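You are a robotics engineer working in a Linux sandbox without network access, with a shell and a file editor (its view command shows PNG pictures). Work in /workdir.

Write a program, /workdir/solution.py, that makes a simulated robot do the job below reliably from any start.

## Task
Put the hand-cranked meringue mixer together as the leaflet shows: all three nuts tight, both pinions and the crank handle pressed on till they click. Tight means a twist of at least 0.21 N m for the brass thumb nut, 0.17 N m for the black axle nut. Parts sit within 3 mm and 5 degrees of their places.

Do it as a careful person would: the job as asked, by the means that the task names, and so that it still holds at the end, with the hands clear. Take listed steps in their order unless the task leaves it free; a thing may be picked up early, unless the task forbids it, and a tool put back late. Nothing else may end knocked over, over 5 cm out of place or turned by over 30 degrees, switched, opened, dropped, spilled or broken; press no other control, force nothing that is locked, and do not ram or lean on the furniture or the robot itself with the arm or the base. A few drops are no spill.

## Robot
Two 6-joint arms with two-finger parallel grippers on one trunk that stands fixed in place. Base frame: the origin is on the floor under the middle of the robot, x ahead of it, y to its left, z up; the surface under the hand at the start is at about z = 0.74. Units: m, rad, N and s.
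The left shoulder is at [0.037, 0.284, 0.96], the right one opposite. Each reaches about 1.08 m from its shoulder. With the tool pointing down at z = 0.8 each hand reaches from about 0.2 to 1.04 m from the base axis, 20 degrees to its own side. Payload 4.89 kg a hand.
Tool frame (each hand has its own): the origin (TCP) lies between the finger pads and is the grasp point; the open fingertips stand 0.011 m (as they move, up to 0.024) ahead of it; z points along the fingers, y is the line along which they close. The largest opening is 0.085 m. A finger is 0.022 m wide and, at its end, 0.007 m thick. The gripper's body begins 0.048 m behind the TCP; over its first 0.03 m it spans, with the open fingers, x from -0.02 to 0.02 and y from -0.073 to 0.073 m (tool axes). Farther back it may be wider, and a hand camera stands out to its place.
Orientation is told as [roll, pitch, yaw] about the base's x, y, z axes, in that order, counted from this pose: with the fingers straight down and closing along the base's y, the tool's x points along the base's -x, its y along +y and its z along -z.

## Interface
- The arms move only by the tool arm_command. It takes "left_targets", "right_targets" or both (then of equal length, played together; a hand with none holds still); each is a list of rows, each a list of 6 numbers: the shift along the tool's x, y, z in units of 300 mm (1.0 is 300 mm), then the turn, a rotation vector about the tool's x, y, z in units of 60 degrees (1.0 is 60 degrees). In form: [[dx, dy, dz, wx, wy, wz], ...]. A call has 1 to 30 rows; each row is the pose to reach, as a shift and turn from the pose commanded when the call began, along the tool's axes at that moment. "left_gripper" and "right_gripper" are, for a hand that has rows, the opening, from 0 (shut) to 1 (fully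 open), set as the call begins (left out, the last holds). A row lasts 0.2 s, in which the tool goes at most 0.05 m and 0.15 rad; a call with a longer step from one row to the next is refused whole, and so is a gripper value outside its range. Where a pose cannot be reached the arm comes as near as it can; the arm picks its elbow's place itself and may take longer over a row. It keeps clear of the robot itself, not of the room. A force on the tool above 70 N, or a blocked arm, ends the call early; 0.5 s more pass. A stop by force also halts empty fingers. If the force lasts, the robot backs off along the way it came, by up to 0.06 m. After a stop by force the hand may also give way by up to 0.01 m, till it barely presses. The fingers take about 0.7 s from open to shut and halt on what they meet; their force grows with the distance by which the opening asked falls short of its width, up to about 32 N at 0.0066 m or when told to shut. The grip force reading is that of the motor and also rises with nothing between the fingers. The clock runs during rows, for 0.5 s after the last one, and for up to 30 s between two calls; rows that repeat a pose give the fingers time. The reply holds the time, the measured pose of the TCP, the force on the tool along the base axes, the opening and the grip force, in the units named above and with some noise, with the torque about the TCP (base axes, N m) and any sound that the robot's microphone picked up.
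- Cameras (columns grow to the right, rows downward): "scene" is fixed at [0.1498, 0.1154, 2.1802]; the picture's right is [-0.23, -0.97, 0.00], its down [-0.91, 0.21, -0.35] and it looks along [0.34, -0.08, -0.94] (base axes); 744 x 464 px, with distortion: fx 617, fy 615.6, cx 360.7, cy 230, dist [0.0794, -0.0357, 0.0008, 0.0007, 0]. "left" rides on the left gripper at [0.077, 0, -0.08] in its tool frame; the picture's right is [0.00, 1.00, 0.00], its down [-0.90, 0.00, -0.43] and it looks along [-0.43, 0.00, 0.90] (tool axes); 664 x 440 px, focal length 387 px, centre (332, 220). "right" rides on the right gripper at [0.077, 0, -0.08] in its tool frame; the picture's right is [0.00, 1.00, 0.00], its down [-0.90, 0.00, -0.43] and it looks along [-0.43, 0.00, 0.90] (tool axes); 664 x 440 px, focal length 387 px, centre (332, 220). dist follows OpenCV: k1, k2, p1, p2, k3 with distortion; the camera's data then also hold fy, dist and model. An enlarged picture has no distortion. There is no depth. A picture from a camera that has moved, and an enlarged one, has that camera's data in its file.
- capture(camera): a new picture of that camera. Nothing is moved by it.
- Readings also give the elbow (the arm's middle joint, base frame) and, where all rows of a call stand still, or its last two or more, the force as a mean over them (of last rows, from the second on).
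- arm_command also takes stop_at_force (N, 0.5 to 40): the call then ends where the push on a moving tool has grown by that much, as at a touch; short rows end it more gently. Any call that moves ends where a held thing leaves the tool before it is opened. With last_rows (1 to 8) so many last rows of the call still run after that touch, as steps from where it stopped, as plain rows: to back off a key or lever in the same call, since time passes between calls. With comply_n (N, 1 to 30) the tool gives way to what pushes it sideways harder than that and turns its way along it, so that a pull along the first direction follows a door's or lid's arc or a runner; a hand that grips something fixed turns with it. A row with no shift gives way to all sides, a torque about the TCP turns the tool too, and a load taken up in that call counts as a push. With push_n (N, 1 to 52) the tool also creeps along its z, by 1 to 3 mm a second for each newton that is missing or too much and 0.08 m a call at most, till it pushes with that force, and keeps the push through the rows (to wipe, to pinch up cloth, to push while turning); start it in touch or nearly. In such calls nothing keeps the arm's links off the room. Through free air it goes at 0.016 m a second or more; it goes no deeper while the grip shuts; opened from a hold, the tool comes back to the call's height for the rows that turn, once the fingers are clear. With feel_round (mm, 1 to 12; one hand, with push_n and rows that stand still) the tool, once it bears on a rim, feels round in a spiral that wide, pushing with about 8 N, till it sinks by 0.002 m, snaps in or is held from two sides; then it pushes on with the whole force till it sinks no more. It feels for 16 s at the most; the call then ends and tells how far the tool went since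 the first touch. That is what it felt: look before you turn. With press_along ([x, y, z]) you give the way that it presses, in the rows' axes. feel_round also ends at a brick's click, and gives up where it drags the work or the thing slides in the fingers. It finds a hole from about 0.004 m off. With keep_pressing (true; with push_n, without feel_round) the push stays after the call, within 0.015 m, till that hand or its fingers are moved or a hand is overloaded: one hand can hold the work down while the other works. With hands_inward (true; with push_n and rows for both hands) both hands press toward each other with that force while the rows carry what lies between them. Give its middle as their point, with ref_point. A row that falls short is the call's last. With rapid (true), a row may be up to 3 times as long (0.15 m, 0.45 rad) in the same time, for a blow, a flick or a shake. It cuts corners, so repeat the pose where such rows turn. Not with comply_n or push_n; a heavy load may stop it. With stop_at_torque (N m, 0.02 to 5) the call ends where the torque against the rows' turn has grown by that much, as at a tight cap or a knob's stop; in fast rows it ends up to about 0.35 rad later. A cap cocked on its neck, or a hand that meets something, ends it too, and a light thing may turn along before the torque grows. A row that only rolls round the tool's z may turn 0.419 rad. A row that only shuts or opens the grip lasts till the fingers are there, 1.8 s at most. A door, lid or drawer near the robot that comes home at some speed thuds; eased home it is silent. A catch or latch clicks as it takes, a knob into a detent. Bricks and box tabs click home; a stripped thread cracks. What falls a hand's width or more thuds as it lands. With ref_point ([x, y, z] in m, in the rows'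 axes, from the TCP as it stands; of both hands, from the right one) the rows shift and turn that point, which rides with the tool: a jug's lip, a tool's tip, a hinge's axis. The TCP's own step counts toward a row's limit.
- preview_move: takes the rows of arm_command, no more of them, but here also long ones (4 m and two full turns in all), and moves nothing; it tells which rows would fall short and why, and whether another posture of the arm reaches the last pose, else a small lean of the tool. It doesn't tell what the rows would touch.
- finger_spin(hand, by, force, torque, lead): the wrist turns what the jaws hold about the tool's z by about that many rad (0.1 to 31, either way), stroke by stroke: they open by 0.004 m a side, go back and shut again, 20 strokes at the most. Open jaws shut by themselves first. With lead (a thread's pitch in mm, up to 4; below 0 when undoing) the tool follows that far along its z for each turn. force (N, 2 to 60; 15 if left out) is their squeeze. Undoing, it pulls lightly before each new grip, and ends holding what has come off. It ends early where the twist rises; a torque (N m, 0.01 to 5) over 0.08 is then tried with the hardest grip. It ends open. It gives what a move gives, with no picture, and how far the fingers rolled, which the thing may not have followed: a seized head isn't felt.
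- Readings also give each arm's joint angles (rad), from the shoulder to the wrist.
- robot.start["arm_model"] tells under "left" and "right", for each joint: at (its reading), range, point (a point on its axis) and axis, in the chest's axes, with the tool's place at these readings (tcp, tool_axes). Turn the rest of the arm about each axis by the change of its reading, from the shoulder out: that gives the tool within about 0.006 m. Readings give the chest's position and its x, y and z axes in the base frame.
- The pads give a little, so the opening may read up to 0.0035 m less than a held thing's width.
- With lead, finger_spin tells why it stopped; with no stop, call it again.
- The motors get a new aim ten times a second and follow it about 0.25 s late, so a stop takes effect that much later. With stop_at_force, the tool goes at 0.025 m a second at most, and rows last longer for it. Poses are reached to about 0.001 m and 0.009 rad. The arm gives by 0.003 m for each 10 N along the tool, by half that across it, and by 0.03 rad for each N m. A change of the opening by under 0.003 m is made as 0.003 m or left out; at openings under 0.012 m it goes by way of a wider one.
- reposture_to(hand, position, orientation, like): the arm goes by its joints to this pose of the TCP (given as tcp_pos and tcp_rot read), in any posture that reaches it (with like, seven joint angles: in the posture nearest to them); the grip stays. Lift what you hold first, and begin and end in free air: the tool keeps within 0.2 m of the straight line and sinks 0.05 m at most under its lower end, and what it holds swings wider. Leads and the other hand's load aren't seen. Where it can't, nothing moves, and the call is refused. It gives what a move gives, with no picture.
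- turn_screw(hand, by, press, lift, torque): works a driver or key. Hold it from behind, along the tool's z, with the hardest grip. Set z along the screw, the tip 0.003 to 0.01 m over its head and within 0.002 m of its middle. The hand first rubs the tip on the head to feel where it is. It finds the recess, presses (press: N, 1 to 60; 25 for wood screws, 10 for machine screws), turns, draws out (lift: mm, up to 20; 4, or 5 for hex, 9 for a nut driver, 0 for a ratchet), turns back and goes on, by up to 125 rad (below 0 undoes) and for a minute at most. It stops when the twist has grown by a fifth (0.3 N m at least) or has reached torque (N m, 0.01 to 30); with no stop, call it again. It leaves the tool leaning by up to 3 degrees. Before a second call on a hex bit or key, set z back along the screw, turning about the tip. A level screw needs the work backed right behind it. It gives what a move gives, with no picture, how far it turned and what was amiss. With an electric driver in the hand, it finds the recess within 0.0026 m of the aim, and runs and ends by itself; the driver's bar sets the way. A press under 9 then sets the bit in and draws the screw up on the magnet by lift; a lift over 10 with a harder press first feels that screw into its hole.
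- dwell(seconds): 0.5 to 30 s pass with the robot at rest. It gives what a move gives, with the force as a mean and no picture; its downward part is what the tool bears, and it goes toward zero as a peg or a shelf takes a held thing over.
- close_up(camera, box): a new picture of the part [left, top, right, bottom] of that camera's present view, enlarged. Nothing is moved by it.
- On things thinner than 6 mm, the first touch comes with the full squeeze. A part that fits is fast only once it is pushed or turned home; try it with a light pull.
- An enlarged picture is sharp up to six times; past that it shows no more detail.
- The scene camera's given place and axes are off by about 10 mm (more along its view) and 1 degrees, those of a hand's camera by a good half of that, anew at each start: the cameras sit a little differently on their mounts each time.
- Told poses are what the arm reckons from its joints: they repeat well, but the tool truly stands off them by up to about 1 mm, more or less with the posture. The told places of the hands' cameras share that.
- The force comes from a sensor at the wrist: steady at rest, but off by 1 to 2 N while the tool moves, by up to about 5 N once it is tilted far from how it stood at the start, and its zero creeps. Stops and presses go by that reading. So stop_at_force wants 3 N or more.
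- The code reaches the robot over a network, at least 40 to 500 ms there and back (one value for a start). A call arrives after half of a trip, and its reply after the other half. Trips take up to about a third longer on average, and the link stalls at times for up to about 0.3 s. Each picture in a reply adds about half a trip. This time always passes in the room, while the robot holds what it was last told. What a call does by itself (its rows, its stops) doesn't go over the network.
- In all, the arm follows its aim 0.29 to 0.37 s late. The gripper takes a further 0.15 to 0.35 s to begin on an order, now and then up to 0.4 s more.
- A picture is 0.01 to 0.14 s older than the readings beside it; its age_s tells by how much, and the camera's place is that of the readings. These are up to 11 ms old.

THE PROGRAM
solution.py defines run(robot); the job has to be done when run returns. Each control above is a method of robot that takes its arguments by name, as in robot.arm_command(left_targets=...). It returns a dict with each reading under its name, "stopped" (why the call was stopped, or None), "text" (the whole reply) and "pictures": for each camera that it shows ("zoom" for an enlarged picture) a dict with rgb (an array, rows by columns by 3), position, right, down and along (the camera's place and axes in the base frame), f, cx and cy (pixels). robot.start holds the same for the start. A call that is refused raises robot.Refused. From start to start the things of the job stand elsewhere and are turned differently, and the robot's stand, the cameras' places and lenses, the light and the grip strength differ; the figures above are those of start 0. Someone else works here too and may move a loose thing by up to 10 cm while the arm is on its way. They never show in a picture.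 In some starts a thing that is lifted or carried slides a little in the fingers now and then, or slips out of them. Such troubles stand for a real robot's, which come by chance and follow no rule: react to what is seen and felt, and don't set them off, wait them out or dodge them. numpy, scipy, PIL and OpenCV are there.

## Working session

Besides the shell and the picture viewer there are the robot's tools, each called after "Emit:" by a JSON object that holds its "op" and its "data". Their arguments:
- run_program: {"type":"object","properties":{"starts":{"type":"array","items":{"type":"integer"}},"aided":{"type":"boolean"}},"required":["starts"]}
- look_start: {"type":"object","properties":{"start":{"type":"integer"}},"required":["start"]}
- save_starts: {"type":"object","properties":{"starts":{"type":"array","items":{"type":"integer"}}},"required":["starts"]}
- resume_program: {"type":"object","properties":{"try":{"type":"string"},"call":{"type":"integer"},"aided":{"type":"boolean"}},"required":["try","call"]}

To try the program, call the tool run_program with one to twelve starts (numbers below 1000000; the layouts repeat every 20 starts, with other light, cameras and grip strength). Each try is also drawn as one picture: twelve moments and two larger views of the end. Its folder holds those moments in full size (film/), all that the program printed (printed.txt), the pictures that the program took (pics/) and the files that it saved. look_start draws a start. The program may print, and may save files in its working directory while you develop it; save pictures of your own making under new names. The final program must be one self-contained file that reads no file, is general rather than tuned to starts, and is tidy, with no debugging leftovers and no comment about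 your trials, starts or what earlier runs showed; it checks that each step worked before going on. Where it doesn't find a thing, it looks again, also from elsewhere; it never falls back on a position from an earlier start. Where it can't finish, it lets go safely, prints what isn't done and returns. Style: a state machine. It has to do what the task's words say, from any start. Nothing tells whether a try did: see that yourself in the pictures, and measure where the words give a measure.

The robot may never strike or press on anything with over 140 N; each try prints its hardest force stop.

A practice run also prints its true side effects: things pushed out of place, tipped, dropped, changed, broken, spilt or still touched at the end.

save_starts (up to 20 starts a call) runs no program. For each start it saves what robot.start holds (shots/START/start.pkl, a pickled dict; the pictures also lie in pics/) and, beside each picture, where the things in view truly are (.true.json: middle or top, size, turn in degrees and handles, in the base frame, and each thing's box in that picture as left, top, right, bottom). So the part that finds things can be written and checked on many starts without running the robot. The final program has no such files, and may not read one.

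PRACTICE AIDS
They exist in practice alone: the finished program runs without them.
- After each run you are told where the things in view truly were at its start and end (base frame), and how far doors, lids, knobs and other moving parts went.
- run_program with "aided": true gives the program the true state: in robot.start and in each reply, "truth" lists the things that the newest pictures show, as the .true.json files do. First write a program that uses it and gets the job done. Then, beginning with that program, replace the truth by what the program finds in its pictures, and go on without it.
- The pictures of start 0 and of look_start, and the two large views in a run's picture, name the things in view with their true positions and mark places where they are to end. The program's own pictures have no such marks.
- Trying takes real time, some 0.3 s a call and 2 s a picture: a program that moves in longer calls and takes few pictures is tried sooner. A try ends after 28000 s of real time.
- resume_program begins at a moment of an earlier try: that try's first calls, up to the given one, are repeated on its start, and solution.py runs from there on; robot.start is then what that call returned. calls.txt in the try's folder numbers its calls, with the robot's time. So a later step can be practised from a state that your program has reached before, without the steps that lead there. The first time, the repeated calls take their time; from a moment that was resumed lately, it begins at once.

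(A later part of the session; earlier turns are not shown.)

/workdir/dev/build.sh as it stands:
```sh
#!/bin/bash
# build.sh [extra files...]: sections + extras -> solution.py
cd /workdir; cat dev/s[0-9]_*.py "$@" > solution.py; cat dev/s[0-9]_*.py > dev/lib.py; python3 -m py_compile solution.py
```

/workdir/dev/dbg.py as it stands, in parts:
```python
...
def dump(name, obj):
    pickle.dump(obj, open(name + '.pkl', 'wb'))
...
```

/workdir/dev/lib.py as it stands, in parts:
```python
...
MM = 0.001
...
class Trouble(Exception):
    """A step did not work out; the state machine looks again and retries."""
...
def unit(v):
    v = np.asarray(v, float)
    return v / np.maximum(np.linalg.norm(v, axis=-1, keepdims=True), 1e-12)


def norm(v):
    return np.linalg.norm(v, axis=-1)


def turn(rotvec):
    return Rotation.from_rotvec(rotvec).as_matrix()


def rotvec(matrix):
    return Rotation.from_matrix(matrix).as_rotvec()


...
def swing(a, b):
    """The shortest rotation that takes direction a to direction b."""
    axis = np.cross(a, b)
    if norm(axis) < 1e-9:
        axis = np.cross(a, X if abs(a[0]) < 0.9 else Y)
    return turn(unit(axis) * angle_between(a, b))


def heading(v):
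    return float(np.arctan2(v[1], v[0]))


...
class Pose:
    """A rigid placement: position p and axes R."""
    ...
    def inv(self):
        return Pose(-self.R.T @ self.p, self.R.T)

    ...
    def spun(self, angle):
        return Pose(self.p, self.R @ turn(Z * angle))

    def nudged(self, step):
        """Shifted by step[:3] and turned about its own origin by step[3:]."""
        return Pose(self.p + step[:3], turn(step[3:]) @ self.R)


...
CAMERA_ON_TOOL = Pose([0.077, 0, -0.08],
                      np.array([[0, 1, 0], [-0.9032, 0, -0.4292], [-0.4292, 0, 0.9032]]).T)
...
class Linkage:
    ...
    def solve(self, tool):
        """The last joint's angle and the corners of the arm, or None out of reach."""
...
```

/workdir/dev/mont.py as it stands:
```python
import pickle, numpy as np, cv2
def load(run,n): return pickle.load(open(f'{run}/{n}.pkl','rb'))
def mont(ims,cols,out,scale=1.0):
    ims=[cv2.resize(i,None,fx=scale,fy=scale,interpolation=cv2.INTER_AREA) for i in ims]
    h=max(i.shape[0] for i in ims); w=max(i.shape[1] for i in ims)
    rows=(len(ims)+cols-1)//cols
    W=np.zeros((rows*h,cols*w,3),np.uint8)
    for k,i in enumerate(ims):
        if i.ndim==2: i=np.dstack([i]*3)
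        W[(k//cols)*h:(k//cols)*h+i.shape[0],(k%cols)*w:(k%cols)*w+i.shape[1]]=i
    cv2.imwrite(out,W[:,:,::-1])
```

View /workdir/v/a.png

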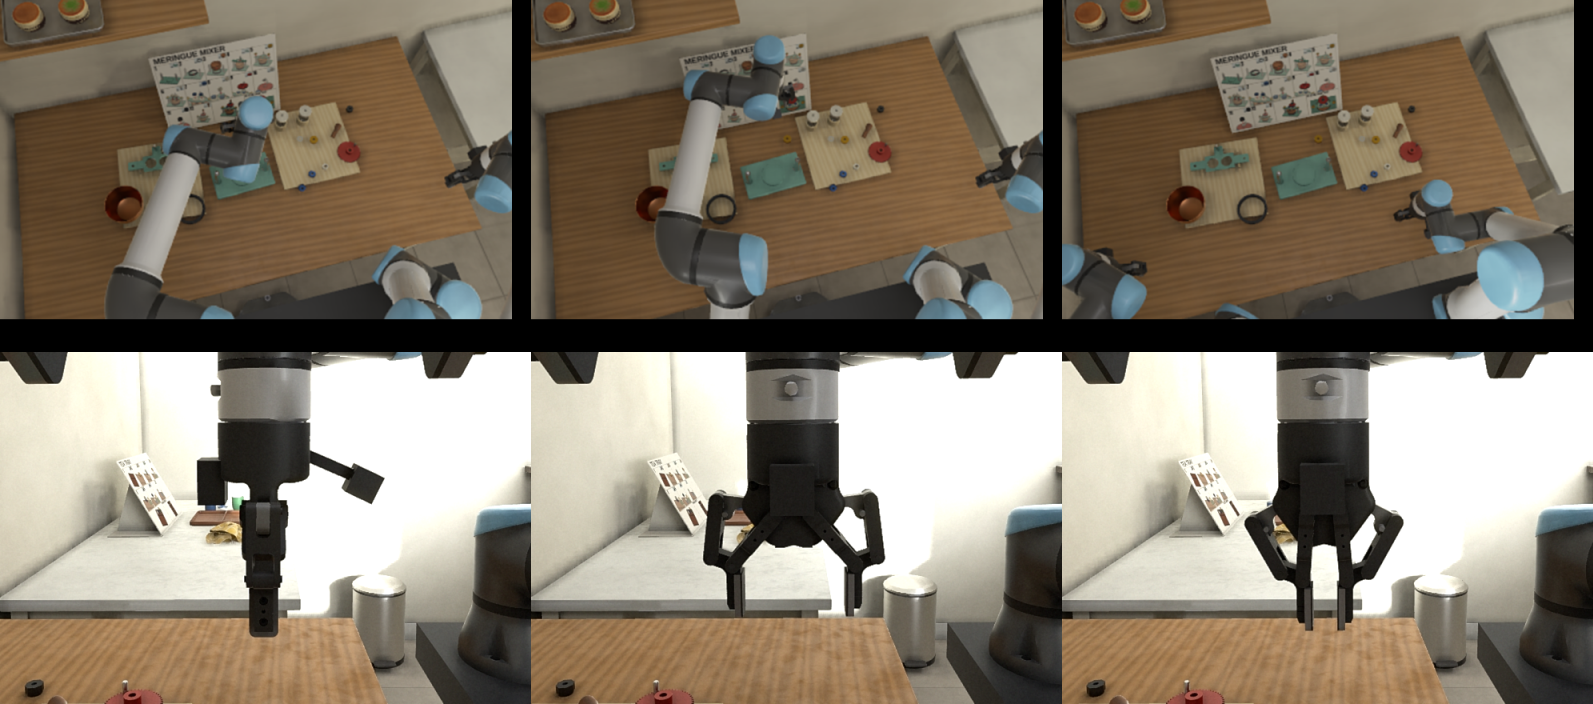

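```bash
cd /workdir
cat > dev/s2_cam.py <<'EOF'

# ---------------------------------------------------------------- cameras

class View:
    """A picture with the corrected pose of its camera and the hand that took it."""

    def __init__(self, picture, mount, opening):
        axes = np.array([picture["right"], picture["down"], picture["along"]], float).T
        told = Pose(picture["position"], Rotation.from_matrix(axes).as_matrix())
        self.tool = told @ CAMERA_ON_TOOL.inv
        self.camera = self.tool @ mount
        self.rgb, self.opening = picture["rgb"], opening
        self.f, self.centre = float(picture["f"]), np.array([picture["cx"], picture["cy"]], float) - 0.5
        self.size = np.array(self.rgb.shape[1::-1])

    def project(self, points):
        local = (np.asarray(points, float) - self.camera.p) @ self.camera.R
        return self.centre + self.f * local[..., :2] / np.maximum(local[..., 2:], 1e-3)

    def depth(self, points):
        return (np.asarray(points, float) - self.camera.p) @ self.camera.axis

    def local_rays(self, pixels):
        flat = (np.asarray(pixels, float) - self.centre) / self.f
        return unit(np.concatenate([flat, np.ones(flat.shape[:-1] + (1,))], -1))

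    def rays(self, pixels):
        return self.local_rays(pixels) @ self.camera.R.T

    def on_plane(self, pixels, height):
        rays = self.rays(pixels)
        return self.camera.p + rays * (height - self.camera.p[2]) / np.minimum(rays[..., 2:], -1e-3)

    def shows(self, pixels, margin=2):
        return np.all((pixels >= margin) & (pixels <= self.size - 1 - margin), axis=-1)


def meet(origins_a, rays_a, origins_b, rays_b):
    """Where pairs of rays pass each other, and the angle by which they miss."""
    across = np.cross(rays_a, rays_b)
    base = origins_b - origins_a
    square = np.maximum(np.sum(across * across, -1), 1e-9)
    along_a = np.sum(np.cross(base, rays_b) * across, -1) / square
    along_b = np.sum(np.cross(base, rays_a) * across, -1) / square
    points = (origins_a + rays_a * along_a[..., None] + origins_b + rays_b * along_b[..., None]) / 2
    miss = np.sum(base * across, -1) / np.sqrt(square) / np.maximum(np.hypot(along_a, along_b), 0.1)
    return points, np.where(np.minimum(along_a, along_b) > 0.12, miss, 1.0)


def matched_rays(views):
    """Features seen in two views: the views' numbers and the rays in their cameras."""
    sift, matcher = cv2.SIFT_create(3000, contrastThreshold=0.012, enable_precise_upscale=True), cv2.BFMatcher()
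    found = []
    for view in views:
        gray = cv2.cvtColor(view.rgb, cv2.COLOR_RGB2GRAY)
        gray = cv2.convertScaleAbs(gray, alpha=220 / max(np.percentile(gray, 99), 1))
        points, descriptors = sift.detectAndCompute(gray, None)
        found.append((view.local_rays([p.pt for p in points]), descriptors))
    matches = []
    for i, j in itertools.combinations(range(len(views)), 2):
        for best, second in matcher.knnMatch(found[i][1], found[j][1], k=2):
            if best.distance < 0.7 * second.distance:
                matches.append((i, j, found[i][0][best.queryIdx], found[j][0][best.trainIdx]))
    return [np.array(column) for column in zip(*matches)]


def calibrate(views):
    """Finds the camera's mount from overlapping views; also gives the points they share."""
    first, second, rays_a, rays_b = matched_rays(views)
    spread = np.concatenate([[8 * MM] * 3, [0.012] * 3] + [[0.15 * MM] * 3 + [0.0003] * 3] * len(views))

    def intersect(x, keep):
        steps = (x * spread).reshape(-1, 6)
        mount = CAMERA_ON_TOOL.nudged(steps[0])
        cameras = [view.tool.nudged(step) @ mount for view, step in zip(views, steps[1:])]
        origins, axes = np.array([c.p for c in cameras]), np.array([c.R for c in cameras])
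        i, j = first[keep], second[keep]
        return meet(origins[i], np.einsum("nij,nj->ni", axes[i], rays_a[keep]),
                    origins[j], np.einsum("nij,nj->ni", axes[j], rays_b[keep]))

    x, everything = np.zeros(len(spread)), np.ones(len(first), bool)
    for gate in (0.03, 0.008, 0.003, 0.0015):
        keep = np.abs(intersect(x, everything)[1]) < gate
        if keep.sum() < 150:
            raise Trouble("too few features to calibrate the camera")

        def residuals(y):
            miss = intersect(y, keep)[1] / gate * 3
            return np.concatenate([np.arcsinh(miss) * gate / 0.003, y])

        x = least_squares(residuals, x, method="lm", max_nfev=8 * len(x)).x
    mount = CAMERA_ON_TOOL.nudged((x * spread)[:6])
    wide = keep & (norm(np.array([v.tool.p for v in views])[first] - np.array([v.tool.p for v in views])[second]) > 0.06)
    return mount, intersect(x, wide)[0]

EOF
dev/build.sh; cat > dev/x_cal.py <<'EOF'
import sys,pickle,time; sys.path.insert(0,'dev')
from lib import *
np.set_printoptions(precision=2,suppress=True,linewidth=200)
run=sys.argv[1]
for n in ('right','left'):
    D=pickle.load(open(f'{run}/cal_{n}.pkl','rb'))
    V=[View(d[0],CAMERA_ON_TOOL,0.085) for d in D]
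    print(n,[((v.tool.p-d[1])*1000, rotvec(v.tool.R.T@d[2])*1000) for v,d in zip(V,D)][:3])
    for sub in [list(range(len(V)))]+[[i for i in range(len(V)) if i!=k] for k in range(len(V))]:
        t=time.time(); m,P=calibrate([V[i] for i in sub])
        print(sub,(m.p-CAMERA_ON_TOOL.p)*1000,np.degrees(rotvec(m.R@CAMERA_ON_TOOL.R.T)),len(P),round(time.time()-t,1))
    m,P=calibrate(V)
    pickle.dump((m.p,m.R,P),open(f'{run}/mount_{n}.pkl','wb'))
    Q=P[(P[:,2]>0.78)&(P[:,0]>0.83)]
    print(np.percentile(Q*1000,[1,50,99],axis=0), np.histogram(P[:,2],bins=np.arange(0.73,0.77,0.002))[0])
EOF
python3 dev/x_cal.py runs/004_start0
```

```text
right [(array([ 0.11, -0.97, -0.36]), array([ 2.21, -0.09,  0.19])), (array([-0.38, -0.42, -0.02]), array([ 2.37,  1.21, -0.54])), (array([-0.3 , -0.66, -0.43]), array([-2.34,  0.51, -0.81]))]
[0, 1, 2, 3, 4, 5] [ 5.33 -5.17 -8.57] [ 0.05 -0.54 -0.16] 1524 1.6
[1, 2, 3, 4, 5] [ 5.5  -5.05 -8.36] [ 0.05 -0.55 -0.12] 949 0.9
[0, 2, 3, 4, 5] [ 5.31 -5.19 -8.87] [ 0.06 -0.54 -0.17] 993 0.9
[0, 1, 3, 4, 5] [ 5.52 -5.17 -8.58] [ 0.04 -0.56 -0.14] 1168 1.1
[0, 1, 2, 4, 5] [  5.6   -5.36 -10.07] [ 0.03 -0.54 -0.17] 1154 1.1
[0, 1, 2, 3, 5] [ 5.27 -5.07 -8.39] [ 0.05 -0.55 -0.13] 1048 1.1
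[0, 1, 2, 3, 4] [ 5.01 -5.21 -7.62] [ 0.03 -0.53 -0.21] 785 0.9
[[ 855.09 -152.46  784.35]
 [ 920.51   22.52  898.23]
 [ 978.87  209.    997.07]] [ 1  3  6  7 20 20 14 12 12 19  9 23 15 10 13 11 10 15 15  7]
left [(array([-0.02,  0.82,  0.58]), array([ 1.25, -0.79,  0.32])), (array([-0.34,  0.99,  1.02]), array([ 1.49,  3.01, -0.3 ])), (array([-0.11,  0.5 ,  0.29]), array([-1.2 ,  0.11,  0.53]))]
[0, 1, 2, 3, 4, 5] [ 4.42 -5.83 -7.22] [-0.68 -0.52  0.54] 1990 2.0
[1, 2, 3, 4, 5] [ 4.54 -5.88 -7.27] [-0.69 -0.53  0.53] 1230 1.4
[0, 2, 3, 4, 5] [ 4.12 -5.73 -7.48] [-0.68 -0.51  0.53] 1515 1.5
[0, 1, 3, 4, 5] [ 4.33 -5.89 -6.99] [-0.71 -0.52  0.54] 1254 1.4
[0, 1, 2, 4, 5] [ 4.61 -5.81 -7.75] [-0.67 -0.52  0.51] 1526 1.4
[0, 1, 2, 3, 5] [ 4.37 -5.93 -7.01] [-0.7  -0.53  0.54] 1419 1.4
[0, 1, 2, 3, 4] [ 4.39 -5.75 -7.05] [-0.67 -0.51  0.54] 1011 1.2
[[ 853.36 -147.87  780.63]
 [ 917.1    23.77  888.83]
 [ 980.18  227.    999.62]] [ 5  4  5  7 18 28 11  8 22 20 22 15 24 12  9 16 18 13 10 14]
```

```bash
cd /workdir; cat > dev/x_cal2.py <<'EOF'
import sys,pickle,time; sys.path.insert(0,'dev')
from lib import *
np.set_printoptions(precision=2,suppress=True,linewidth=200)
run=sys.argv[1]
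for n in ('right','left'):
  D=pickle.load(open(f'{run}/cal_{n}.pkl','rb'))
  V=[View(d[0],CAMERA_ON_TOOL,0.085) for d in D]
  for v,d in zip(V,D): print(' cam-tcp (tool axes)',d[2].T@(v.tool.p-d[1])*1000, rotvec(d[2].T@v.tool.R)*1000, d[3])
  first, second, rays_a, rays_b = matched_rays(V)
  for mode in ('cam','tcp'):
    T=[v.tool for v in V] if mode=='cam' else [Pose(d[1],d[2]) for d in D]
    spread = np.concatenate([[8 * MM] * 3, [0.012] * 3] + [[0.5 * MM] * 3 + [0.002] * 3] * len(V))
    def intersect(x, keep):
        steps = (x * spread).reshape(-1, 6)
        mount = CAMERA_ON_TOOL.nudged(steps[0])
        cameras = [t.nudged(step) @ mount for t, step in zip(T, steps[1:])]
        origins, axes = np.array([c.p for c in cameras]), np.array([c.R for c in cameras])
        i, j = first[keep], second[keep]
        return meet(origins[i], np.einsum("nij,nj->ni", axes[i], rays_a[keep]),origins[j], np.einsum("nij,nj->ni", axes[j], rays_b[keep]))
    x, everything = np.zeros(len(spread)), np.ones(len(first), bool)
    for gate in (0.03, 0.008, 0.003, 0.0015,0.0015):
        keep = np.abs(intersect(x, everything)[1]) < gate
        def residuals(y):
            miss = intersect(y, keep)[1] / gate * 3
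            return np.concatenate([np.arcsinh(miss) * gate / 0.0015, y])
        x = least_squares(residuals, x, method="lm").x
    print(n,mode,keep.sum(),np.std(intersect(x,keep)[1]),np.sum(x[6:]**2)); print((x*spread).reshape(-1,6)*1000)
EOF
python3 dev/x_cal2.py runs/004_start0
```

```text
 cam-tcp (tool axes) [ 0.02 -0.97  0.37] [-2.21  0.09 -0.19] [0.49 0.4  0.   1.37 2.09 1.73 0.46]
 cam-tcp (tool axes) [ 0.56  0.04 -0.09] [-2.37 -1.21  0.54] [ 0.22  0.51  0.    1.1   1.76  1.45 -0.67]
 cam-tcp (tool axes) [-0.77 -0.21  0.28] [ 2.34 -0.51  0.81] [0.31 0.85 0.   0.44 1.37 1.39 2.02]
 cam-tcp (tool axes) [ 0.28 -0.62  0.16] [-0.74 -0.19  0.75] [0.6  0.25 0.   1.69 2.55 1.95 0.48]
 cam-tcp (tool axes) [-0.23 -0.59  0.17] [ 0.43 -0.22  0.84] [0.39 0.76 0.   0.78 1.54 1.57 0.38]
 cam-tcp (tool axes) [ 0.5  -0.06  0.49] [-1.28 -0.26  0.95] [ 0.34  0.74  0.    0.41  1.16  1.57 -0.16]
right cam 1749 0.0005333120876016046 6.059269715655957
[[ 4.93 -5.5  -8.79  0.58 -8.89 -4.26]
 [-0.37  0.67  0.17 -0.58 -0.52 -0.95]
 [-0.13 -0.32 -0.24  0.26 -0.22  0.47]
 [-0.04  0.   -0.11 -0.1  -0.88  0.65]
 [ 0.17 -0.3   0.2   0.62 -0.43  0.36]
 [-0.02 -0.12  0.17  0.19  0.66  0.15]
 [ 0.39  0.07 -0.18 -0.92 -0.05 -0.46]]
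right tcp 1749 0.0005330282931450471 4.83309878027174
[[ 5.09 -5.21 -9.1   0.47 -9.96 -2.38]
 [-0.19  0.43 -0.06  0.21 -0.41  0.05]
 [-0.27 -0.41  0.07  1.12  0.18  0.71]
 [-0.14  0.15 -0.12  0.45  0.    0.76]
 [ 0.13 -0.22  0.1   0.05 -0.34  0.24]
 [ 0.37 -0.19  0.15 -0.71  0.22 -0.31]
 [ 0.11  0.25 -0.15 -0.66  0.32 -0.98]]
 cam-tcp (tool axes) [-0.18  0.82 -0.55] [-1.25  0.79 -0.32] [0.49 0.4  0.   1.37 2.08 1.73 0.46]
 cam-tcp (tool axes) [-0.81  0.21 -1.2 ] [-1.49 -3.01  0.3 ] [0.31 0.85 0.   0.44 1.37 1.39 2.02]
 cam-tcp (tool axes) [ 0.4   0.23 -0.38] [ 1.2  -0.11 -0.53] [ 0.22  0.51  0.    1.1   1.76  1.45 -0.67]
 cam-tcp (tool axes) [-0.38  0.69 -0.25] [-1.06 -0.11  1.14] [0.59 0.25 0.   1.7  2.56 1.94 0.48]
 cam-tcp (tool axes) [ 0.1   0.5  -0.31] [-1.22  0.46 -0.31] [0.39 0.76 0.   0.78 1.53 1.57 0.39]
 cam-tcp (tool axes) [ 0.6   0.57 -0.62] [-1.57  1.04 -0.39] [0.36 0.72 0.   0.58 1.3  1.57 0.01]
left cam 2262 0.0005405392333814777 3.9654213703504464
[[  3.77  -6.38  -7.3  -12.48  -7.81   8.41]
 [ -0.25  -0.    -0.17   0.37  -0.57   0.24]
 [  0.14  -0.01  -0.31  -0.37  -0.18  -2.48]
 [  0.06  -0.14   0.12  -0.36   0.47   0.94]
 [  0.05   0.04   0.02   0.51  -0.17   0.17]
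 [  0.     0.19   0.2   -0.26   0.57   1.  ]
 [ -0.    -0.07   0.14  -0.38  -0.32   0.32]]
left tcp 2263 0.000541647643011702 6.4470149541205535
[[  3.75  -6.45  -6.66 -12.53  -8.95   8.16]
 [ -0.22   0.08  -0.23   0.27  -0.     0.77]
 [ -0.03   0.19   0.29   0.3   -0.16  -2.97]
 [  0.16  -0.24  -0.15  -1.52   0.84   1.02]
 [  0.15   0.02  -0.25   0.97  -0.14  -0.18]
 [  0.12  -0.08   0.07  -0.34   0.65   1.09]
 [ -0.18   0.04   0.27   0.59  -0.01   0.49]]
```

```bash
cd /workdir; cat > dev/s3_shape.py <<'EOF'

# ---------------------------------------------------------------- shapes

def circle(radius, count=48, at=(0, 0)):
    angles = np.arange(count) * 2 * np.pi / count
    return np.stack([at[0] + radius * np.cos(angles), at[1] + radius * np.sin(angles)], 1)


def lobed(outer, inner, count):
    angles = np.arange(count * 6) * np.pi / 3 / count
    radii = (outer + inner) / 2 + (outer - inner) / 2 * np.cos(count * angles)
    return circle(1, count * 6) * radii[:, None]


def toothed(tip, root, count, tip_width, root_width):
    tooth = np.array([[root, -root_width / 2], [tip, -tip_width / 2], [tip, tip_width / 2], [root, root_width / 2]])
    return np.concatenate([tooth @ turn(Z * 2 * np.pi * k / count)[:2, :2].T for k in range(count)])


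def lift(flat, height):
    return np.column_stack([flat, np.broadcast_to(height, len(flat))])


class Region:
    """A flat outline with holes, as a fine raster for inside tests."""

    CELL = 0.1 * MM

    def __init__(self, loops):
        self.origin = loops[0].min(0) - 2 * self.CELL
        cells = [np.round((loop - self.origin) / self.CELL).astype(np.int32) for loop in loops]
        self.raster = np.zeros(cells[0].max(0)[::-1] + 3, np.uint8)
        cv2.fillPoly(self.raster, cells, 1)

    def contains(self, u, v):
        column = np.clip((u - self.origin[0]) / self.CELL + 0.5, 0, self.raster.shape[1] - 1).astype(int)
        row = np.clip((v - self.origin[1]) / self.CELL + 0.5, 0, self.raster.shape[0] - 1).astype(int)
        return self.raster[row, column] > 0


def along_loop(loop, spacing):
    """Evenly spaced points on a counter-clockwise loop, with their tangents and outward normals."""
    sides = np.roll(loop, -1, 0) - loop
    ends = np.cumsum(norm(sides))
    stations = (np.arange(int(ends[-1] / spacing)) + 0.5) * spacing
    side = np.searchsorted(ends, stations)
    tangents = unit(sides)[side]
    points = loop[side] + sides[side] - tangents * (ends[side] - stations)[:, None]
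    return points, tangents, tangents[:, ::-1] * (1, -1)


class Prism:
    """An upright extrusion of an outline with holes (mm)."""

    def __init__(self, outline, low, high, holes=(), spacing=1.0, painted=True):
        loops = [np.array(outline, float) * MM] + [np.array(hole, float)[::-1] * MM for hole in holes]
        self.low, self.high, self.painted = low * MM, high * MM, painted
        self.region, self.loop = Region(loops), loops[0]
        points, tangents, normals = (np.concatenate(c) for c in zip(*(along_loop(l, spacing * MM) for l in loops)))
        self.creases = [np.concatenate(c) for c in zip(*(
            (lift(points, z), lift(tangents, 0), unit(lift(normals, up)))
            for z, up in ((self.low, -1), (self.high, 1))))]
        hull = cv2.convexHull((self.loop / MM).astype(np.float32))[:, 0] * MM
        hull = hull[::max(1, len(hull) // 32)]
        self.corners = np.concatenate([lift(hull, self.low), lift(hull, self.high)])
        self.heights = np.linspace(self.low, self.high, int((high - low) / spacing) + 2)[1:-1]

    def contains(self, q):
        return (q[..., 2] > self.low) & (q[..., 2] < self.high) & self.region.contains(q[..., 0], q[..., 1])

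    def edges(self, eye):
        sight = unit(self.loop - eye[:2])
        across = unit(-eye[:2])[::-1] * (1, -1)
        rims = [(lift(np.tile(self.loop[np.argmax(sight @ across * s)], (len(self.heights), 1)), self.heights),
                 np.tile(Z, (len(self.heights), 1)), np.tile([*across * s, 0], (len(self.heights), 1))) for s in (1, -1)]
        return [np.concatenate(c) for c in zip(self.creases, *rims)]


class Turned:
    """A body of revolution from its counter-clockwise (radius, height) profile (mm)."""

    def __init__(self, profile, at=(0, 0), spacing=1.0, painted=True):
        loop = np.array(profile, float) * MM
        self.at, self.painted = np.array([*at, 0.0]) * MM, painted
        self.region = Region([np.where(loop[:, :1] > 0, loop, loop - (MM, 0))])
        points, tangents, normals = along_loop(loop, spacing * MM)
        outer = (points[:, 0] > 0) & (normals[:, 0] > 0.1)
        self.skin = points[outer], tangents[outer], normals[outer]
        after = unit(np.roll(loop, -1, 0) - loop)
        creases = [(np.zeros((0, 3)),) * 3]
        for (radius, z), a, b in zip(loop, np.roll(after, 1, 0), after):
            if radius > 0 and a[0] * b[1] - a[1] * b[0] > 0.62:
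                ring, out = circle(1, max(12, int(2 * np.pi * radius / spacing / MM))), unit(a - b)
                creases.append((lift(ring * radius, z) + self.at, lift(ring[:, ::-1] * (-1, 1), 0),
                                lift(ring * out[0], out[1])))
        self.creases = [np.concatenate(c) for c in zip(*creases)]
        hull = cv2.convexHull((loop / MM).astype(np.float32))[:, 0] * MM
        self.corners = np.concatenate([lift(circle(r, 24), z) for r, z in hull if r > 0]) + self.at

    def contains(self, q):
        return self.region.contains(np.hypot(q[..., 0] - self.at[0], q[..., 1] - self.at[1]), q[..., 2])

    def edges(self, eye):
        eye = eye - self.at
        points, tangents, normals = self.skin
        cosine = (points[:, 0] - (eye[2] - points[:, 1]) * normals[:, 1] / normals[:, 0]) / max(norm(eye[:2]), 1e-6)
        seen = np.abs(cosine) < 0.98
        rims = []
        for s in (1, -1):
            angles = heading(eye) + s * np.arccos(cosine[seen])
            ring = np.stack([np.cos(angles), np.sin(angles)], 1)
            point, tangent, normal = (lift(ring * v[seen, :1], v[seen, 1]) for v in self.skin)
            rims.append((point + self.at, unit(np.cross(normal, point - eye)), normal))
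        return [np.concatenate(c) for c in zip(self.creases, *rims)]


class Shape:
    """Solids that make up a thing; its origin is the middle of its underside."""

    def __init__(self, *solids, period=0.0):
        self.solids, self.period = solids, period
        self.corners = np.concatenate([s.corners for s in solids])
        self.low, self.high = self.corners.min(0), self.corners.max(0)
        self.height = self.high[2]
        self.middle = Z * self.height / 2
        self.reach = float(norm(self.corners - self.middle).max())

    def contains(self, points):
        near = np.all((points > self.low - 0.5 * MM) & (points < self.high + 0.5 * MM), -1)
        inside = np.zeros(near.shape, bool)
        inside[near] = np.any([s.contains(points[near]) for s in self.solids], 0)
        return inside

    def blocks(self, points, rays):
        """Whether rays that leave the points run into this shape."""
        start = np.maximum(np.sum((self.middle - points) * rays, 1) - self.reach, 0)
        steps = 0.2 * MM + 2 * self.reach * np.linspace(0, 1, 48) ** 1.7
        return self.contains(points[:, None] + rays[:, None] * (start[:, None] + steps)[..., None]).any(1)

    def edges(self, eye):
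        """The edges seen from eye: points, tangents, normals, and which bound the painted outline."""
        found = [(*e, np.full(len(e[0]), s.painted)) for s in self.solids for e in [s.edges(eye)]]
        points, tangents, normals, painted = (np.concatenate(c) for c in zip(*found))
        off = points + normals * 0.3 * MM
        rays = unit(eye - off)
        seen = ~self.blocks(off, rays)
        outward = unit(np.cross(tangents, rays))
        outward *= np.sign(np.sum(outward * normals, 1))[:, None]
        outline = ~self.blocks((points + outward * 0.4 * MM)[seen], -rays[seen]) & painted[seen]
        return points[seen], tangents[seen], outward[seen], outline

EOF
cat > dev/s5_fit.py <<'EOF'

# ---------------------------------------------------------------- fitting shapes to pictures

def fingertip(opening):
    """How far the fingertips stand ahead of the TCP."""
    return float(np.interp(opening, [0, 0.015, 0.03, 0.045, 0.065, 0.085],
                           [0.024, 0.0243, 0.0235, 0.0217, 0.0175, 0.011]))


def behind_fingers(view, points):
    """Which points the hand's own fingers hide from its camera."""
    eye = view.tool.inv(view.camera.p)
    sight = view.tool.inv(points) - eye
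    tip, half = fingertip(view.opening), view.opening / 2
    hidden = np.zeros(len(points), bool)
    for width, inner, outer, front in ((0.012, -0.0005, 0.010, 0.001), (0.012, 0.004, 0.016, -0.004),
                                       (0.021, -0.003, 0.03, -0.036)):
        for s in (1, -1):
            box = np.array([[-width, s * (half + inner), -0.1], [width, s * (half + outer), tip + front]])
            crossings = (box[:, None] - eye) / np.where(sight == 0, 1e-9, sight)
            hidden |= crossings.min(0).max(1) < np.minimum(crossings.max(0).min(1), 0.995)
    return hidden


@dataclass
class Fit:
    """A shape's pose and the share of its edges that the pictures bear out."""
    pose: Pose
    support: float


class Evidence:
    """One view made ready for edge fitting; mask tells how much each pixel looks like the part."""

    def __init__(self, view, mask=None, screens=()):
        self.view, self.screens = view, screens
        logs = np.log(view.rgb.astype(np.float32) + 12)
        colour = logs @ np.float32([[0.33, 1.3, 0.45], [0.33, -1.3, 0.45], [0.33, 0, -0.9]])
        self.layers = np.dstack([colour, np.zeros_like(logs[..., 0]) if mask is None else mask.astype(np.float32)])
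        self.masked, self.blurred = mask is not None, {}

    def edges(self, shape, pose):
        """The shape's edges that this view can see, in the shape's own axes."""
        view = self.view
        found = shape.edges(pose.inv(view.camera.p))
        points = pose(found[0])
        seen = view.shows(view.project(points), 4) & ~behind_fingers(view, points)
        for screen, place in self.screens:
            local = place.inv(points)
            seen &= ~screen.blocks(local, unit(place.inv(view.camera.p) - local))
        return [column[seen] for column in found]

    def profiles(self, pixels, normals, stride, outline):
        """Edge strength at 25 stations across each edge."""
        blur = float(max(0.8, np.round(stride * 1.5) / 2))
        if blur not in self.blurred:
            self.blurred[blur] = cv2.GaussianBlur(self.layers, (0, 0), blur)
        stations = np.arange(-14, 15) * stride
        tangents = normals[:, ::-1] * (1, -1)
        samples = 0
        for aside in (-2, 0, 2):
            at = (pixels + tangents * aside * blur)[:, None] + normals[:, None] * stations[:, None]
            samples = samples + cv2.remap(self.blurred[blur], at.astype(np.float32), None, cv2.INTER_LINEAR,
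                                          borderMode=cv2.BORDER_REPLICATE) / 3
        change = samples[:, 4:] - samples[:, :-4] + samples[:, 3:-1] - samples[:, 1:-3]
        strength = norm(change[..., :3])
        strength = strength / (strength + 0.15)
        if self.masked:
            leaving = np.clip(0.3 - change[..., 3], 0.08, 1.3)
            strength *= np.where(outline[:, None], leaving, 1)
        return strength


def edge_offsets(evidence, edges, pose, span):
    """For each model edge the offset to the picture's edge, its strength, and its gradient by the pose."""
    view = evidence.view
    points, tangents, outward, outline = edges
    world = pose(points)
    pixels, scale = view.project(world), view.f / view.depth(world)
    across = unit(np.cross(tangents @ pose.R.T, world - view.camera.p))
    across *= np.sign(np.sum(across * (outward @ pose.R.T), 1))[:, None]
    normals = unit((across @ view.camera.R)[:, :2])
    stride = max(0.6, float(np.median(scale)) * span / 12)
    strength = evidence.profiles(pixels, normals, stride, outline)
    stations = np.arange(-12, 13)
    peaks = np.zeros_like(strength)
    middle = strength[:, 1:-1]
    peaks[:, 1:-1] = middle * ((middle >= strength[:, :-2]) & (middle > strength[:, 2:]))
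    best = np.clip(np.argmax(peaks * np.exp(-(stations / 11) ** 2), 1), 1, 23)
    a, b, c = (strength[np.arange(len(best)), best + k] for k in (-1, 0, 1))
    station = stations[best] + np.clip((a - c) / np.minimum(2 * (a + c - 2 * b), -1e-6), -0.5, 0.5)
    gradient = np.hstack([across, np.cross(world - pose.p, across)])
    return station * stride / scale, peaks[np.arange(len(best)), best], gradient, stride * 12 / np.median(scale)


def fit_shape(shape, pose, evidence, spans=(3, 2, 1.2, 0.7), prior=None):
    """Pulls a shape onto the edges in the pictures; prior is (pose, 6 x 6 information) or None."""
    for span in spans:
        edges = [e.edges(shape, pose) for e in evidence]
        if sum(len(e[0]) for e in edges) < 20:
            return Fit(pose, 0.0)
        for _ in range(3):
            found = [edge_offsets(e, seen, pose, span * MM) for e, seen in zip(evidence, edges) if len(seen[0])]
            offsets, strengths, gradients = (np.concatenate(c) for c in list(zip(*found))[:3])
            scale = max(f[3] for f in found) / 5
            damping = np.diag([1.0] * 3 + [shape.reach ** 2] * 3) * 0.02 / scale ** 2
            pull, stiffness, step = np.zeros(6), np.zeros((6, 6)), np.zeros(6)
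            if prior is not None:
                stiffness = prior[1]
                pull = stiffness @ np.concatenate([prior[0].p - pose.p, rotvec(prior[0].R @ pose.R.T)])
            for loosen in (2.5, 1.6, 1, 1):
                weights = strengths / (1 + ((offsets - gradients @ step) / (scale * loosen)) ** 2) ** 2
                weighted = gradients.T * weights / (3 * scale) ** 2
                step = np.linalg.solve(weighted @ gradients + stiffness + damping, weighted @ offsets + pull)
            pose = pose.nudged(step)
    misses = (offsets - gradients @ step) / (scale * 1.6)
    return Fit(pose, float(np.mean(np.minimum(strengths / 0.4, 1) * np.exp(-misses ** 2))))

EOF
cat > dev/geo.py <<'EOF'
# parametric shapes for measuring
from lib import *
def bridge_outline(L,wa,Lb,wb,wt,Lt):
    return [(-wa,-L),(wa,-L),(wa,-Lb),(wb,-Lb),(wb,-wt),(Lt,-wt),(Lt,wt),(wb,wt),(wb,Lb),(wa,Lb),(wa,L),(-wa,L),(-wa,Lb),(-wb,Lb),(-wb,-Lb),(-wa,-Lb)]
G={}
G['spacer']=(dict(R=10.2,H=13,r=5.3,c=6.4),lambda R,H,r,c: Shape(Turned([(c,0),(R,0),(R,H),(c,H),(r,H-1.6),(r,1.6)])))
G['washer']=(dict(R=10.6,H=3,r=3.3),lambda R,H,r: Shape(Turned([(r,0),(R,0),(R,H),(r,H)])))
G['brass']=(dict(Ro=14.4,Ri=13.8,z=3.5,r=4),lambda Ro,Ri,z,r: Shape(Prism(lobed(Ro,Ri,12),z,14,[circle(r)]),period=np.pi/6))
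G['pin']=(dict(T=12.75,Rr=9.4,H=13,r=4.1,a=1.3,b=2.4),lambda T,Rr,H,r,a,b: Shape(Prism(toothed(T,Rr,15,a,b),0,H,[circle(r)],0.7),period=2*np.pi/15))
G['black']=(dict(Ro=12.5,Ri=11.3,z=11,r=3.9,R=10.5,z2=14),lambda Ro,Ri,z,r,R,z2: Shape(Prism(lobed(Ro,Ri,8),0,z,[circle(r)]),Turned([(0,z),(R,z),(R,z2),(R-2,16),(0,16)]),period=np.pi/4))
G['handle']=(dict(r=4.3,R=7.3,z1=25,R1=7.5,z2=33,R2=8.2,z3=42,R3=11,z4=50,R4=11.3,z5=54.5,R5=8.5,R6=4),lambda r,R,z1,R1,z2,R2,z3,R3,z4,R4,z5,R5,R6: Shape(Turned([(r,0),(R,0),(R1,z1),(R2,z2),(R3,z3),(R4,z4),(R5,z5),(R6,56),(0,56),(0,18),(r,18)])))
G['gear']=(dict(T=39.75,Rr=36.4,H=8,r=5.3,Rh=11.5,Hh=22,d=31,rp=3.7,Hp=28),lambda T,Rr,H,r,Rh,Hh,d,rp,Hp,n=51: Shape(Prism(toothed(T,Rr,n,1.3,2.6),0,H,[circle(r)],1.5),Turned([(r,H),(Rh,H),(Rh,Hh),(r,Hh)]),Turned([(0,H),(rp,H),(rp,Hp-1),(rp-1,Hp),(0,Hp)],at=(d,0),painted=False),period=2*np.pi))
G['beater']=(dict(R=22,z1=76,z2=85,r=3.9,H=98,Rb=18,zb=70,Rc=14,zc=62),lambda R,z1,z2,r,H,Rb,zb,Rc,zc: Shape(Turned([(0,zc),(Rc,zc),(Rb,zb),(Rb,z1),(R,z1),(R,z2),(0,z2)],spacing=1.5),Turned([(0,z2),(r,z2),(r,H-1),(r-1,H),(0,H)],painted=False)))
G['ring']=(dict(R=51,H=16,r=41,c=44,zc=11),lambda R,H,r,c,zc: Shape(Turned([(r,0),(R,0),(R,H),(c,H),(r,zc)],spacing=3)))
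G['bowl']=(dict(Rf=36,zf=14,R1=44,R2=53,R3=58.5,R4=60.7,R=61,H=76,t=1.2),lambda Rf,zf,R1,R2,R3,R4,R,H,t: Shape(Turned([(0,0),(Rf,0),(Rf,zf),(R1,20),(R2,32),(R3,46),(R4,62),(R,H),(R-t,H),(R4-t,62),(R3-t,46),(R2-t,32),(R1-t,21),(Rf-t,zf+1),(0,zf+1)],spacing=3)))
G['bridge']=(dict(L=102,wa=15,Lb=50,wb=28,wt=15,Lt=60,H=8,d=85,r=4.5,e=23.5,R=18.5,a=44,ra=5,za=44,rs=3,zs=56,Ht=12),lambda L,wa,Lb,wb,wt,Lt,H,d,r,e,R,a,ra,za,rs,zs,Ht: Shape(Prism(bridge_outline(L,wa,Lb,wb,wt,wb+0.01),0,H,[circle(r,24,(0,s*d)) for s in (1,-1)]+[circle(R,48,(0,s*e)) for s in (1,-1)],3),Prism([(wb,-wt),(Lt,-wt),(Lt,wt),(wb,wt)],0,Ht,spacing=3),Turned([(0,Ht),(ra,Ht),(ra,za),(rs,za),(rs,zs-1),(rs-1,zs),(0,zs)],at=(a,0),painted=False),period=2*np.pi))
G['stand']=(dict(L=105,W=62.5,H=12,Rb=40,Hb=18,d=85,rp=9,zp=100,rs=3.8,zs=122),lambda L,W,H,Rb,Hb,d,rp,zp,rs,zs: Shape(Prism([(-W,-L),(W,-L),(W,L),(-W,L)],0,H,spacing=4),Turned([(0,H),(Rb,H),(Rb,Hb),(0,Hb)],spacing=3),*[Turned([(0,H),(rp,H),(rp,zp),(rs,zp),(rs,zs-1),(rs-1,zs),(0,zs)],at=(0,s*d),spacing=1.5,painted=False) for s in (1,-1)],period=np.pi))
def overlay(ev,shape,pose,gain=1.4):
    im=np.clip(ev.view.rgb*gain,0,255).astype(np.uint8).copy()
    e=ev.edges(shape,pose)
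    for q,o in zip(ev.view.project(pose(e[0])),e[3]): cv2.circle(im,(int(round(q[0]*16)),int(round(q[1]*16))),22,(0,255,0) if o else (255,0,255),-1,cv2.LINE_AA,4)
    return im
EOF
cat > dev/x_geo.py <<'EOF'
import sys,pickle,time; sys.path.insert(0,'dev')
from geo import *
from mont import *
np.set_printoptions(precision=2,suppress=True,linewidth=200)
M={n:Pose(*pickle.load(open(f'runs/004_start0/mount_{n}.pkl','rb'))[:2]) for n in('left','right')}
R='runs/003_start0'
I=np.eye(3); d=np.radians
init=dict(spacer=Pose([.572,-.272,.749]),washer=Pose([.695,-.215,.758]),brass=Pose([.68,-.262,.749]),pin=Pose([.556,-.219,.749]),
 black=Pose([.772,-.43,.756],turn(X*np.pi)),gear=Pose([.607,-.372,.749],turn(Z*d(-57))),beater=Pose([.765,-.245,.749]),ring=Pose([.532,.222,.749]),bowl=Pose([.583,.423,.749]),
 bridge=Pose([.724,.300,.758],turn(Z*d(-3))),stand=Pose([.611,.022,.74],turn(Z*d(3))))
a=np.array([np.cos(d(-34)),np.sin(d(-34)),0.1]); a=unit(a)
init['handle']=Pose(np.array([.696,-.351,.759])-a*0.028,swing(Z,a))
def measure(name,evs,pose,P,mk,fixed=(),spans=(2,1.2,0.8,0.6,0.6)):
    keys=[k for k in P if k not in fixed]
    for span in spans:
        sh=mk(**P); f=fit_shape(sh,pose,evs,spans=(span,)); pose=f.pose
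        # per-sample targets, then fit dims through nearest-edge distances
        T=[]
        for ev in evs:
            e=ev.edges(sh,pose); off,st,g,_=edge_offsets(ev,e,pose,span*MM)
            T.append((ev,pose(e[0]),g[:,:3],off,st,g))
        J=[]
        from scipy.spatial import cKDTree
        for k in keys:
            s2=mk(**{**P,k:P[k]+0.1}); col=[]
            for ev,w,n,off,st,g in T:
                eye=pose.inv(ev.view.camera.p)
                e2=[np.concatenate(c) for c in zip(*[s.edges(eye) for s in s2.solids])]
                w2=pose(e2[0]); t2=e2[1]@pose.R.T
                dist,i=cKDTree(w2).query(w)
                dv=w2[i]-w; dv-=t2[i]*np.sum(dv*t2[i],1)[:,None]
                col.append(np.clip(np.sum(dv*n,1)/0.1,-1.2*MM,1.2*MM))
            J.append(np.concatenate(col))
        A=np.hstack([np.concatenate([t[5] for t in T])*MM*np.array([1,1,1,30,30,30]),np.array(J).T])/MM
        b=np.concatenate([t[3] for t in T])/MM; st=np.concatenate([t[4] for t in T]); x=np.zeros(A.shape[1])
        for l in (3,2,1,1,1):
            w=st/(1+((b-A@x)/(span/4*l))**2)**2
            x=np.linalg.solve((A.T*w)@A+np.eye(len(x))*0.3,(A.T*w)@b)
        pose=pose.nudged(x[:6]*MM*np.array([1,1,1,30,30,30]))
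        for k,v in zip(keys,x[6:]): P[k]=round(P[k]+v,2)
    sh=mk(**P); f=fit_shape(sh,pose,evs,spans=(0.7,))
    print(name,{k:float(v) for k,v in P.items()},f.pose.p*1000,f.pose.axis,round(np.degrees(heading(f.pose.R[:,0])),1),round(f.support,2))
    return sh,f.pose
if __name__=='__main__':
  ims=[]
  for name in sys.argv[1:]:
    P,mk=G[name]; P=dict(P)
    hand='left' if name in('ring','bowl','bridge') else 'right'
    names=[name+'0',name+'1']+(['post0','post1'] if name=='stand' else [])
    evs=[Evidence(View(load(R,n)[0],M[hand],0.085)) for n in names]
    sh=mk(**P); pose=init[name]
    if name in('brass','pin','black'):
        pose=max((fit_shape(sh,pose.spun(sh.period*k/4),evs) for k in range(4)),key=lambda f:f.support).pose
    else: pose=fit_shape(sh,pose,evs).pose
    sh,pose=measure(name,evs,pose,P,mk)
    ims+=[overlay(e,sh,pose)[::-1,::-1] for e in evs]
  if sys.argv[1] in('spacer',): mont([i[:,110:554] for i in ims],4,'v/a.png',0.8)
  else: mont(ims,3,'v/a.png',0.9)
EOF
dev/build.sh; time python3 dev/x_geo.py spacer washer brass pin black handle
```

```text
spacer {'R': 10.49, 'H': 12.86, 'r': 5.3, 'c': 6.55} [ 571.22 -272.24  748.63] [0.01 0.02 1.  ] 0.3 0.86
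washer {'R': 11.0, 'H': 3.02, 'r': 3.41} [ 694.39 -215.13  757.5 ] [0. 0. 1.] 0.0 0.9
brass {'Ro': 14.67, 'Ri': 14.07, 'z': 3.96, 'r': 4.2} [ 679.41 -262.24  748.32] [-0. -0.  1.] 23.8 0.75
pin {'T': 13.35, 'Rr': 9.94, 'H': 12.9, 'r': 4.31, 'a': 1.48, 'b': 2.52} [ 555.49 -219.11  748.29] [ 0. -0.  1.] 12.6 0.94
black {'Ro': 13.09, 'Ri': 11.84, 'z': 11.0, 'r': 4.03, 'R': 11.08, 'z2': 14.97} [ 771.12 -430.67  755.13] [-0.  0. -1.] -14.8 0.71
handle {'r': 5.33, 'R': 7.8, 'z1': 25.22, 'R1': 7.69, 'z2': 31.98, 'R2': 7.77, 'z3': 39.77, 'R3': 11.23, 'z4': 52.09, 'R4': 11.14, 'z5': 54.93, 'R5': 8.75, 'R6': 3.51} [ 674.22 -332.6   756.29] [ 0.74 -0.67  0.1 ] 40.2 0.86
real	0m2.593s
user	0m2.470s
sys	0m0.211s
```

View /workdir/v/a.png

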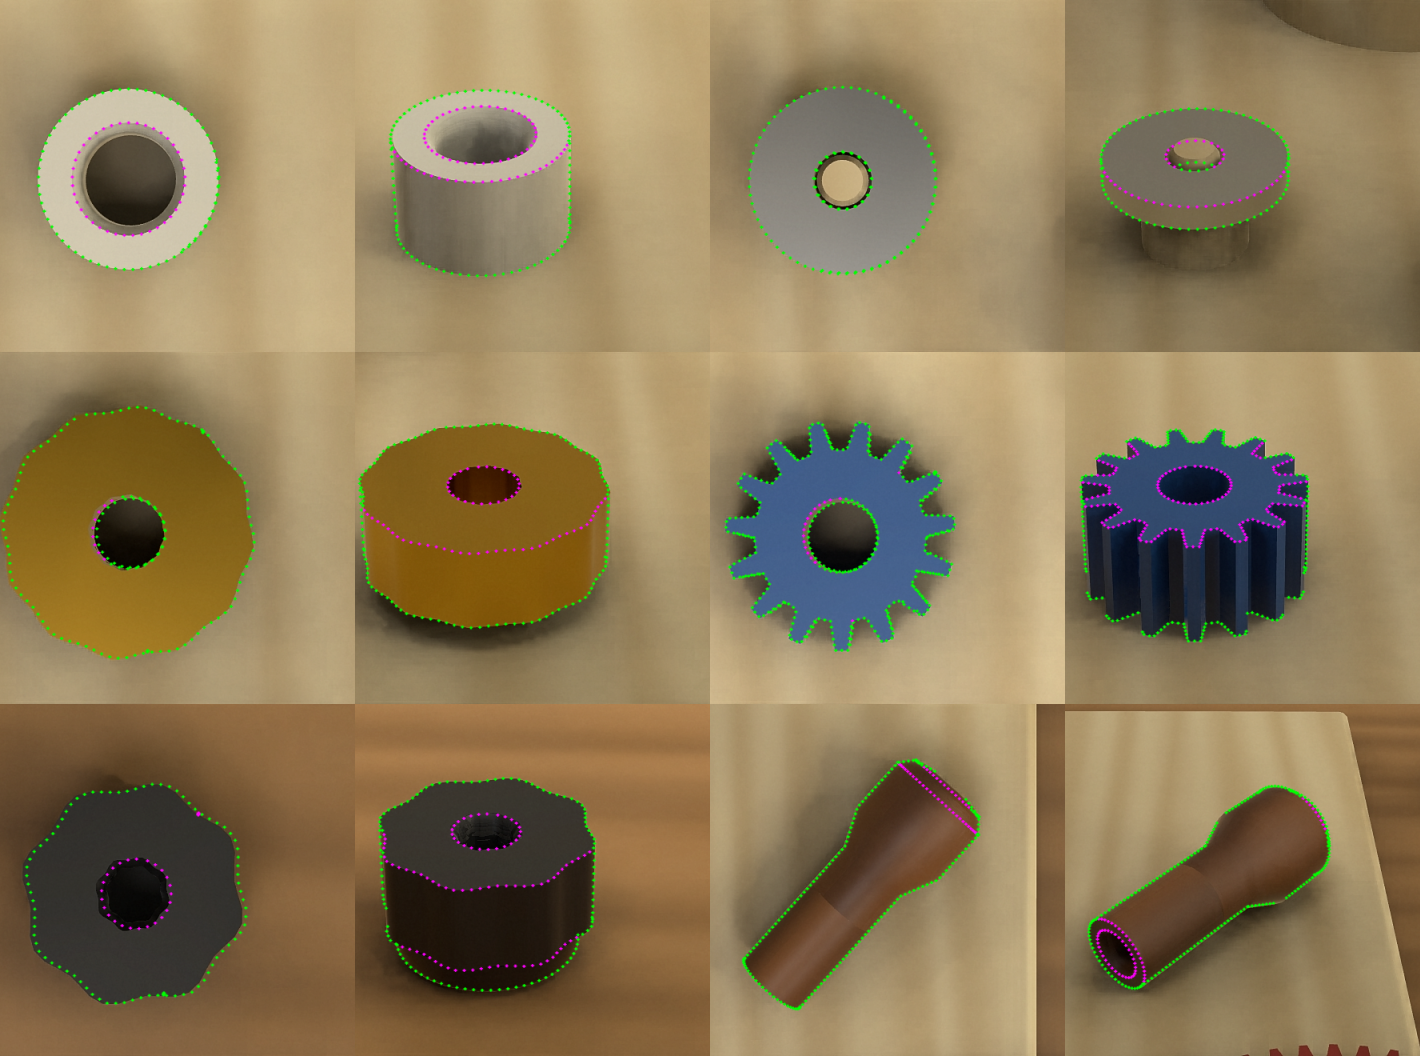

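```bash
cd /workdir; python3 - <<'EOF'
import sys; sys.path.insert(0,'dev')
from geo import *
from mont import *
M=Pose(*pickle.load(open(f'runs/004_start0/mount_right.pkl','rb'))[:2])
v=View(load('runs/003_start0','gear0')[0],M,0.085)
a=np.arange(2048)*2*np.pi/2048
for R in (0.036,0.037,0.038,0.039):
    P=np.array([.6065,-.3722,.7565])+R*np.stack([np.cos(a),np.sin(a),0*a],1)
    q=v.project(P).astype(np.float32)
    s=cv2.remap(v.rgb.astype(np.float32),q[None],None,cv2.INTER_LINEAR)[0]
    s=np.log(s[:,0]+5)-np.log(s[:,1]+5)
    F=np.abs(np.fft.rfft(s-s.mean())); print(R,20+np.argsort(-F[20:80])[:3])
EOF
sed -i 's/n=51/n=48/; s/T=39.75,Rr=36.4/T=39.4,Rr=36.0/' dev/geo.py; python3 dev/x_geo.py gear beater ring bowl bridge stand
```

```text
0.036 [20 21 22]
0.037 [20 22 21]
0.038 [50 49 51]
0.039 [50 49 51]
gear {'T': 39.13, 'Rr': 36.93, 'H': 7.99, 'r': 5.53, 'Rh': 11.92, 'Hh': 22.31, 'd': 31.05, 'rp': 3.97, 'Hp': 26.72} [ 607.57 -372.28  748.55] [-0.05  0.01  1.  ] -56.3 0.58
beater {'R': 21.83, 'z1': 75.31, 'z2': 84.74, 'r': 3.84, 'H': 97.75, 'Rb': 18.8, 'zb': 69.22, 'Rc': 15.06, 'zc': 64.34} [ 764.98 -245.14  750.  ] [-0.01  0.    1.  ] -0.0 0.86
ring {'R': 50.96, 'H': 15.95, 'r': 42.76, 'c': 43.85, 'zc': 11.0} [532.43 222.22 750.31] [-0. -0.  1.] 0.0 0.92
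bowl {'Rf': 35.75, 'zf': 14.0, 'R1': 43.89, 'R2': 53.56, 'R3': 59.83, 'R4': 60.49, 'R': 61.03, 'H': 76.67, 't': 1.63} [583.6  423.79 749.54] [ 0. -0.  1.] -0.0 0.83
bridge {'L': 102.04, 'wa': 15.06, 'Lb': 51.09, 'wb': 28.06, 'wt': 14.91, 'Lt': 59.45, 'H': 7.49, 'd': 86.18, 'r': 4.54, 'e': 24.07, 'R': 19.33, 'a': 45.82, 'ra': 5.08, 'za': 43.86, 'rs': 3.04, 'zs': 55.54, 'Ht': 11.31} [724.7  300.62 759.68] [-0. -0.  1.] -3.6 0.92
stand {'L': 103.82, 'W': 61.81, 'H': 12.99, 'Rb': 40.03, 'Hb': 17.83, 'd': 85.63, 'rp': 8.94, 'zp': 100.15, 'rs': 3.92, 'zs': 121.05} [610.15  21.47 740.96] [ 0. -0.  1.] 2.9 0.85
```

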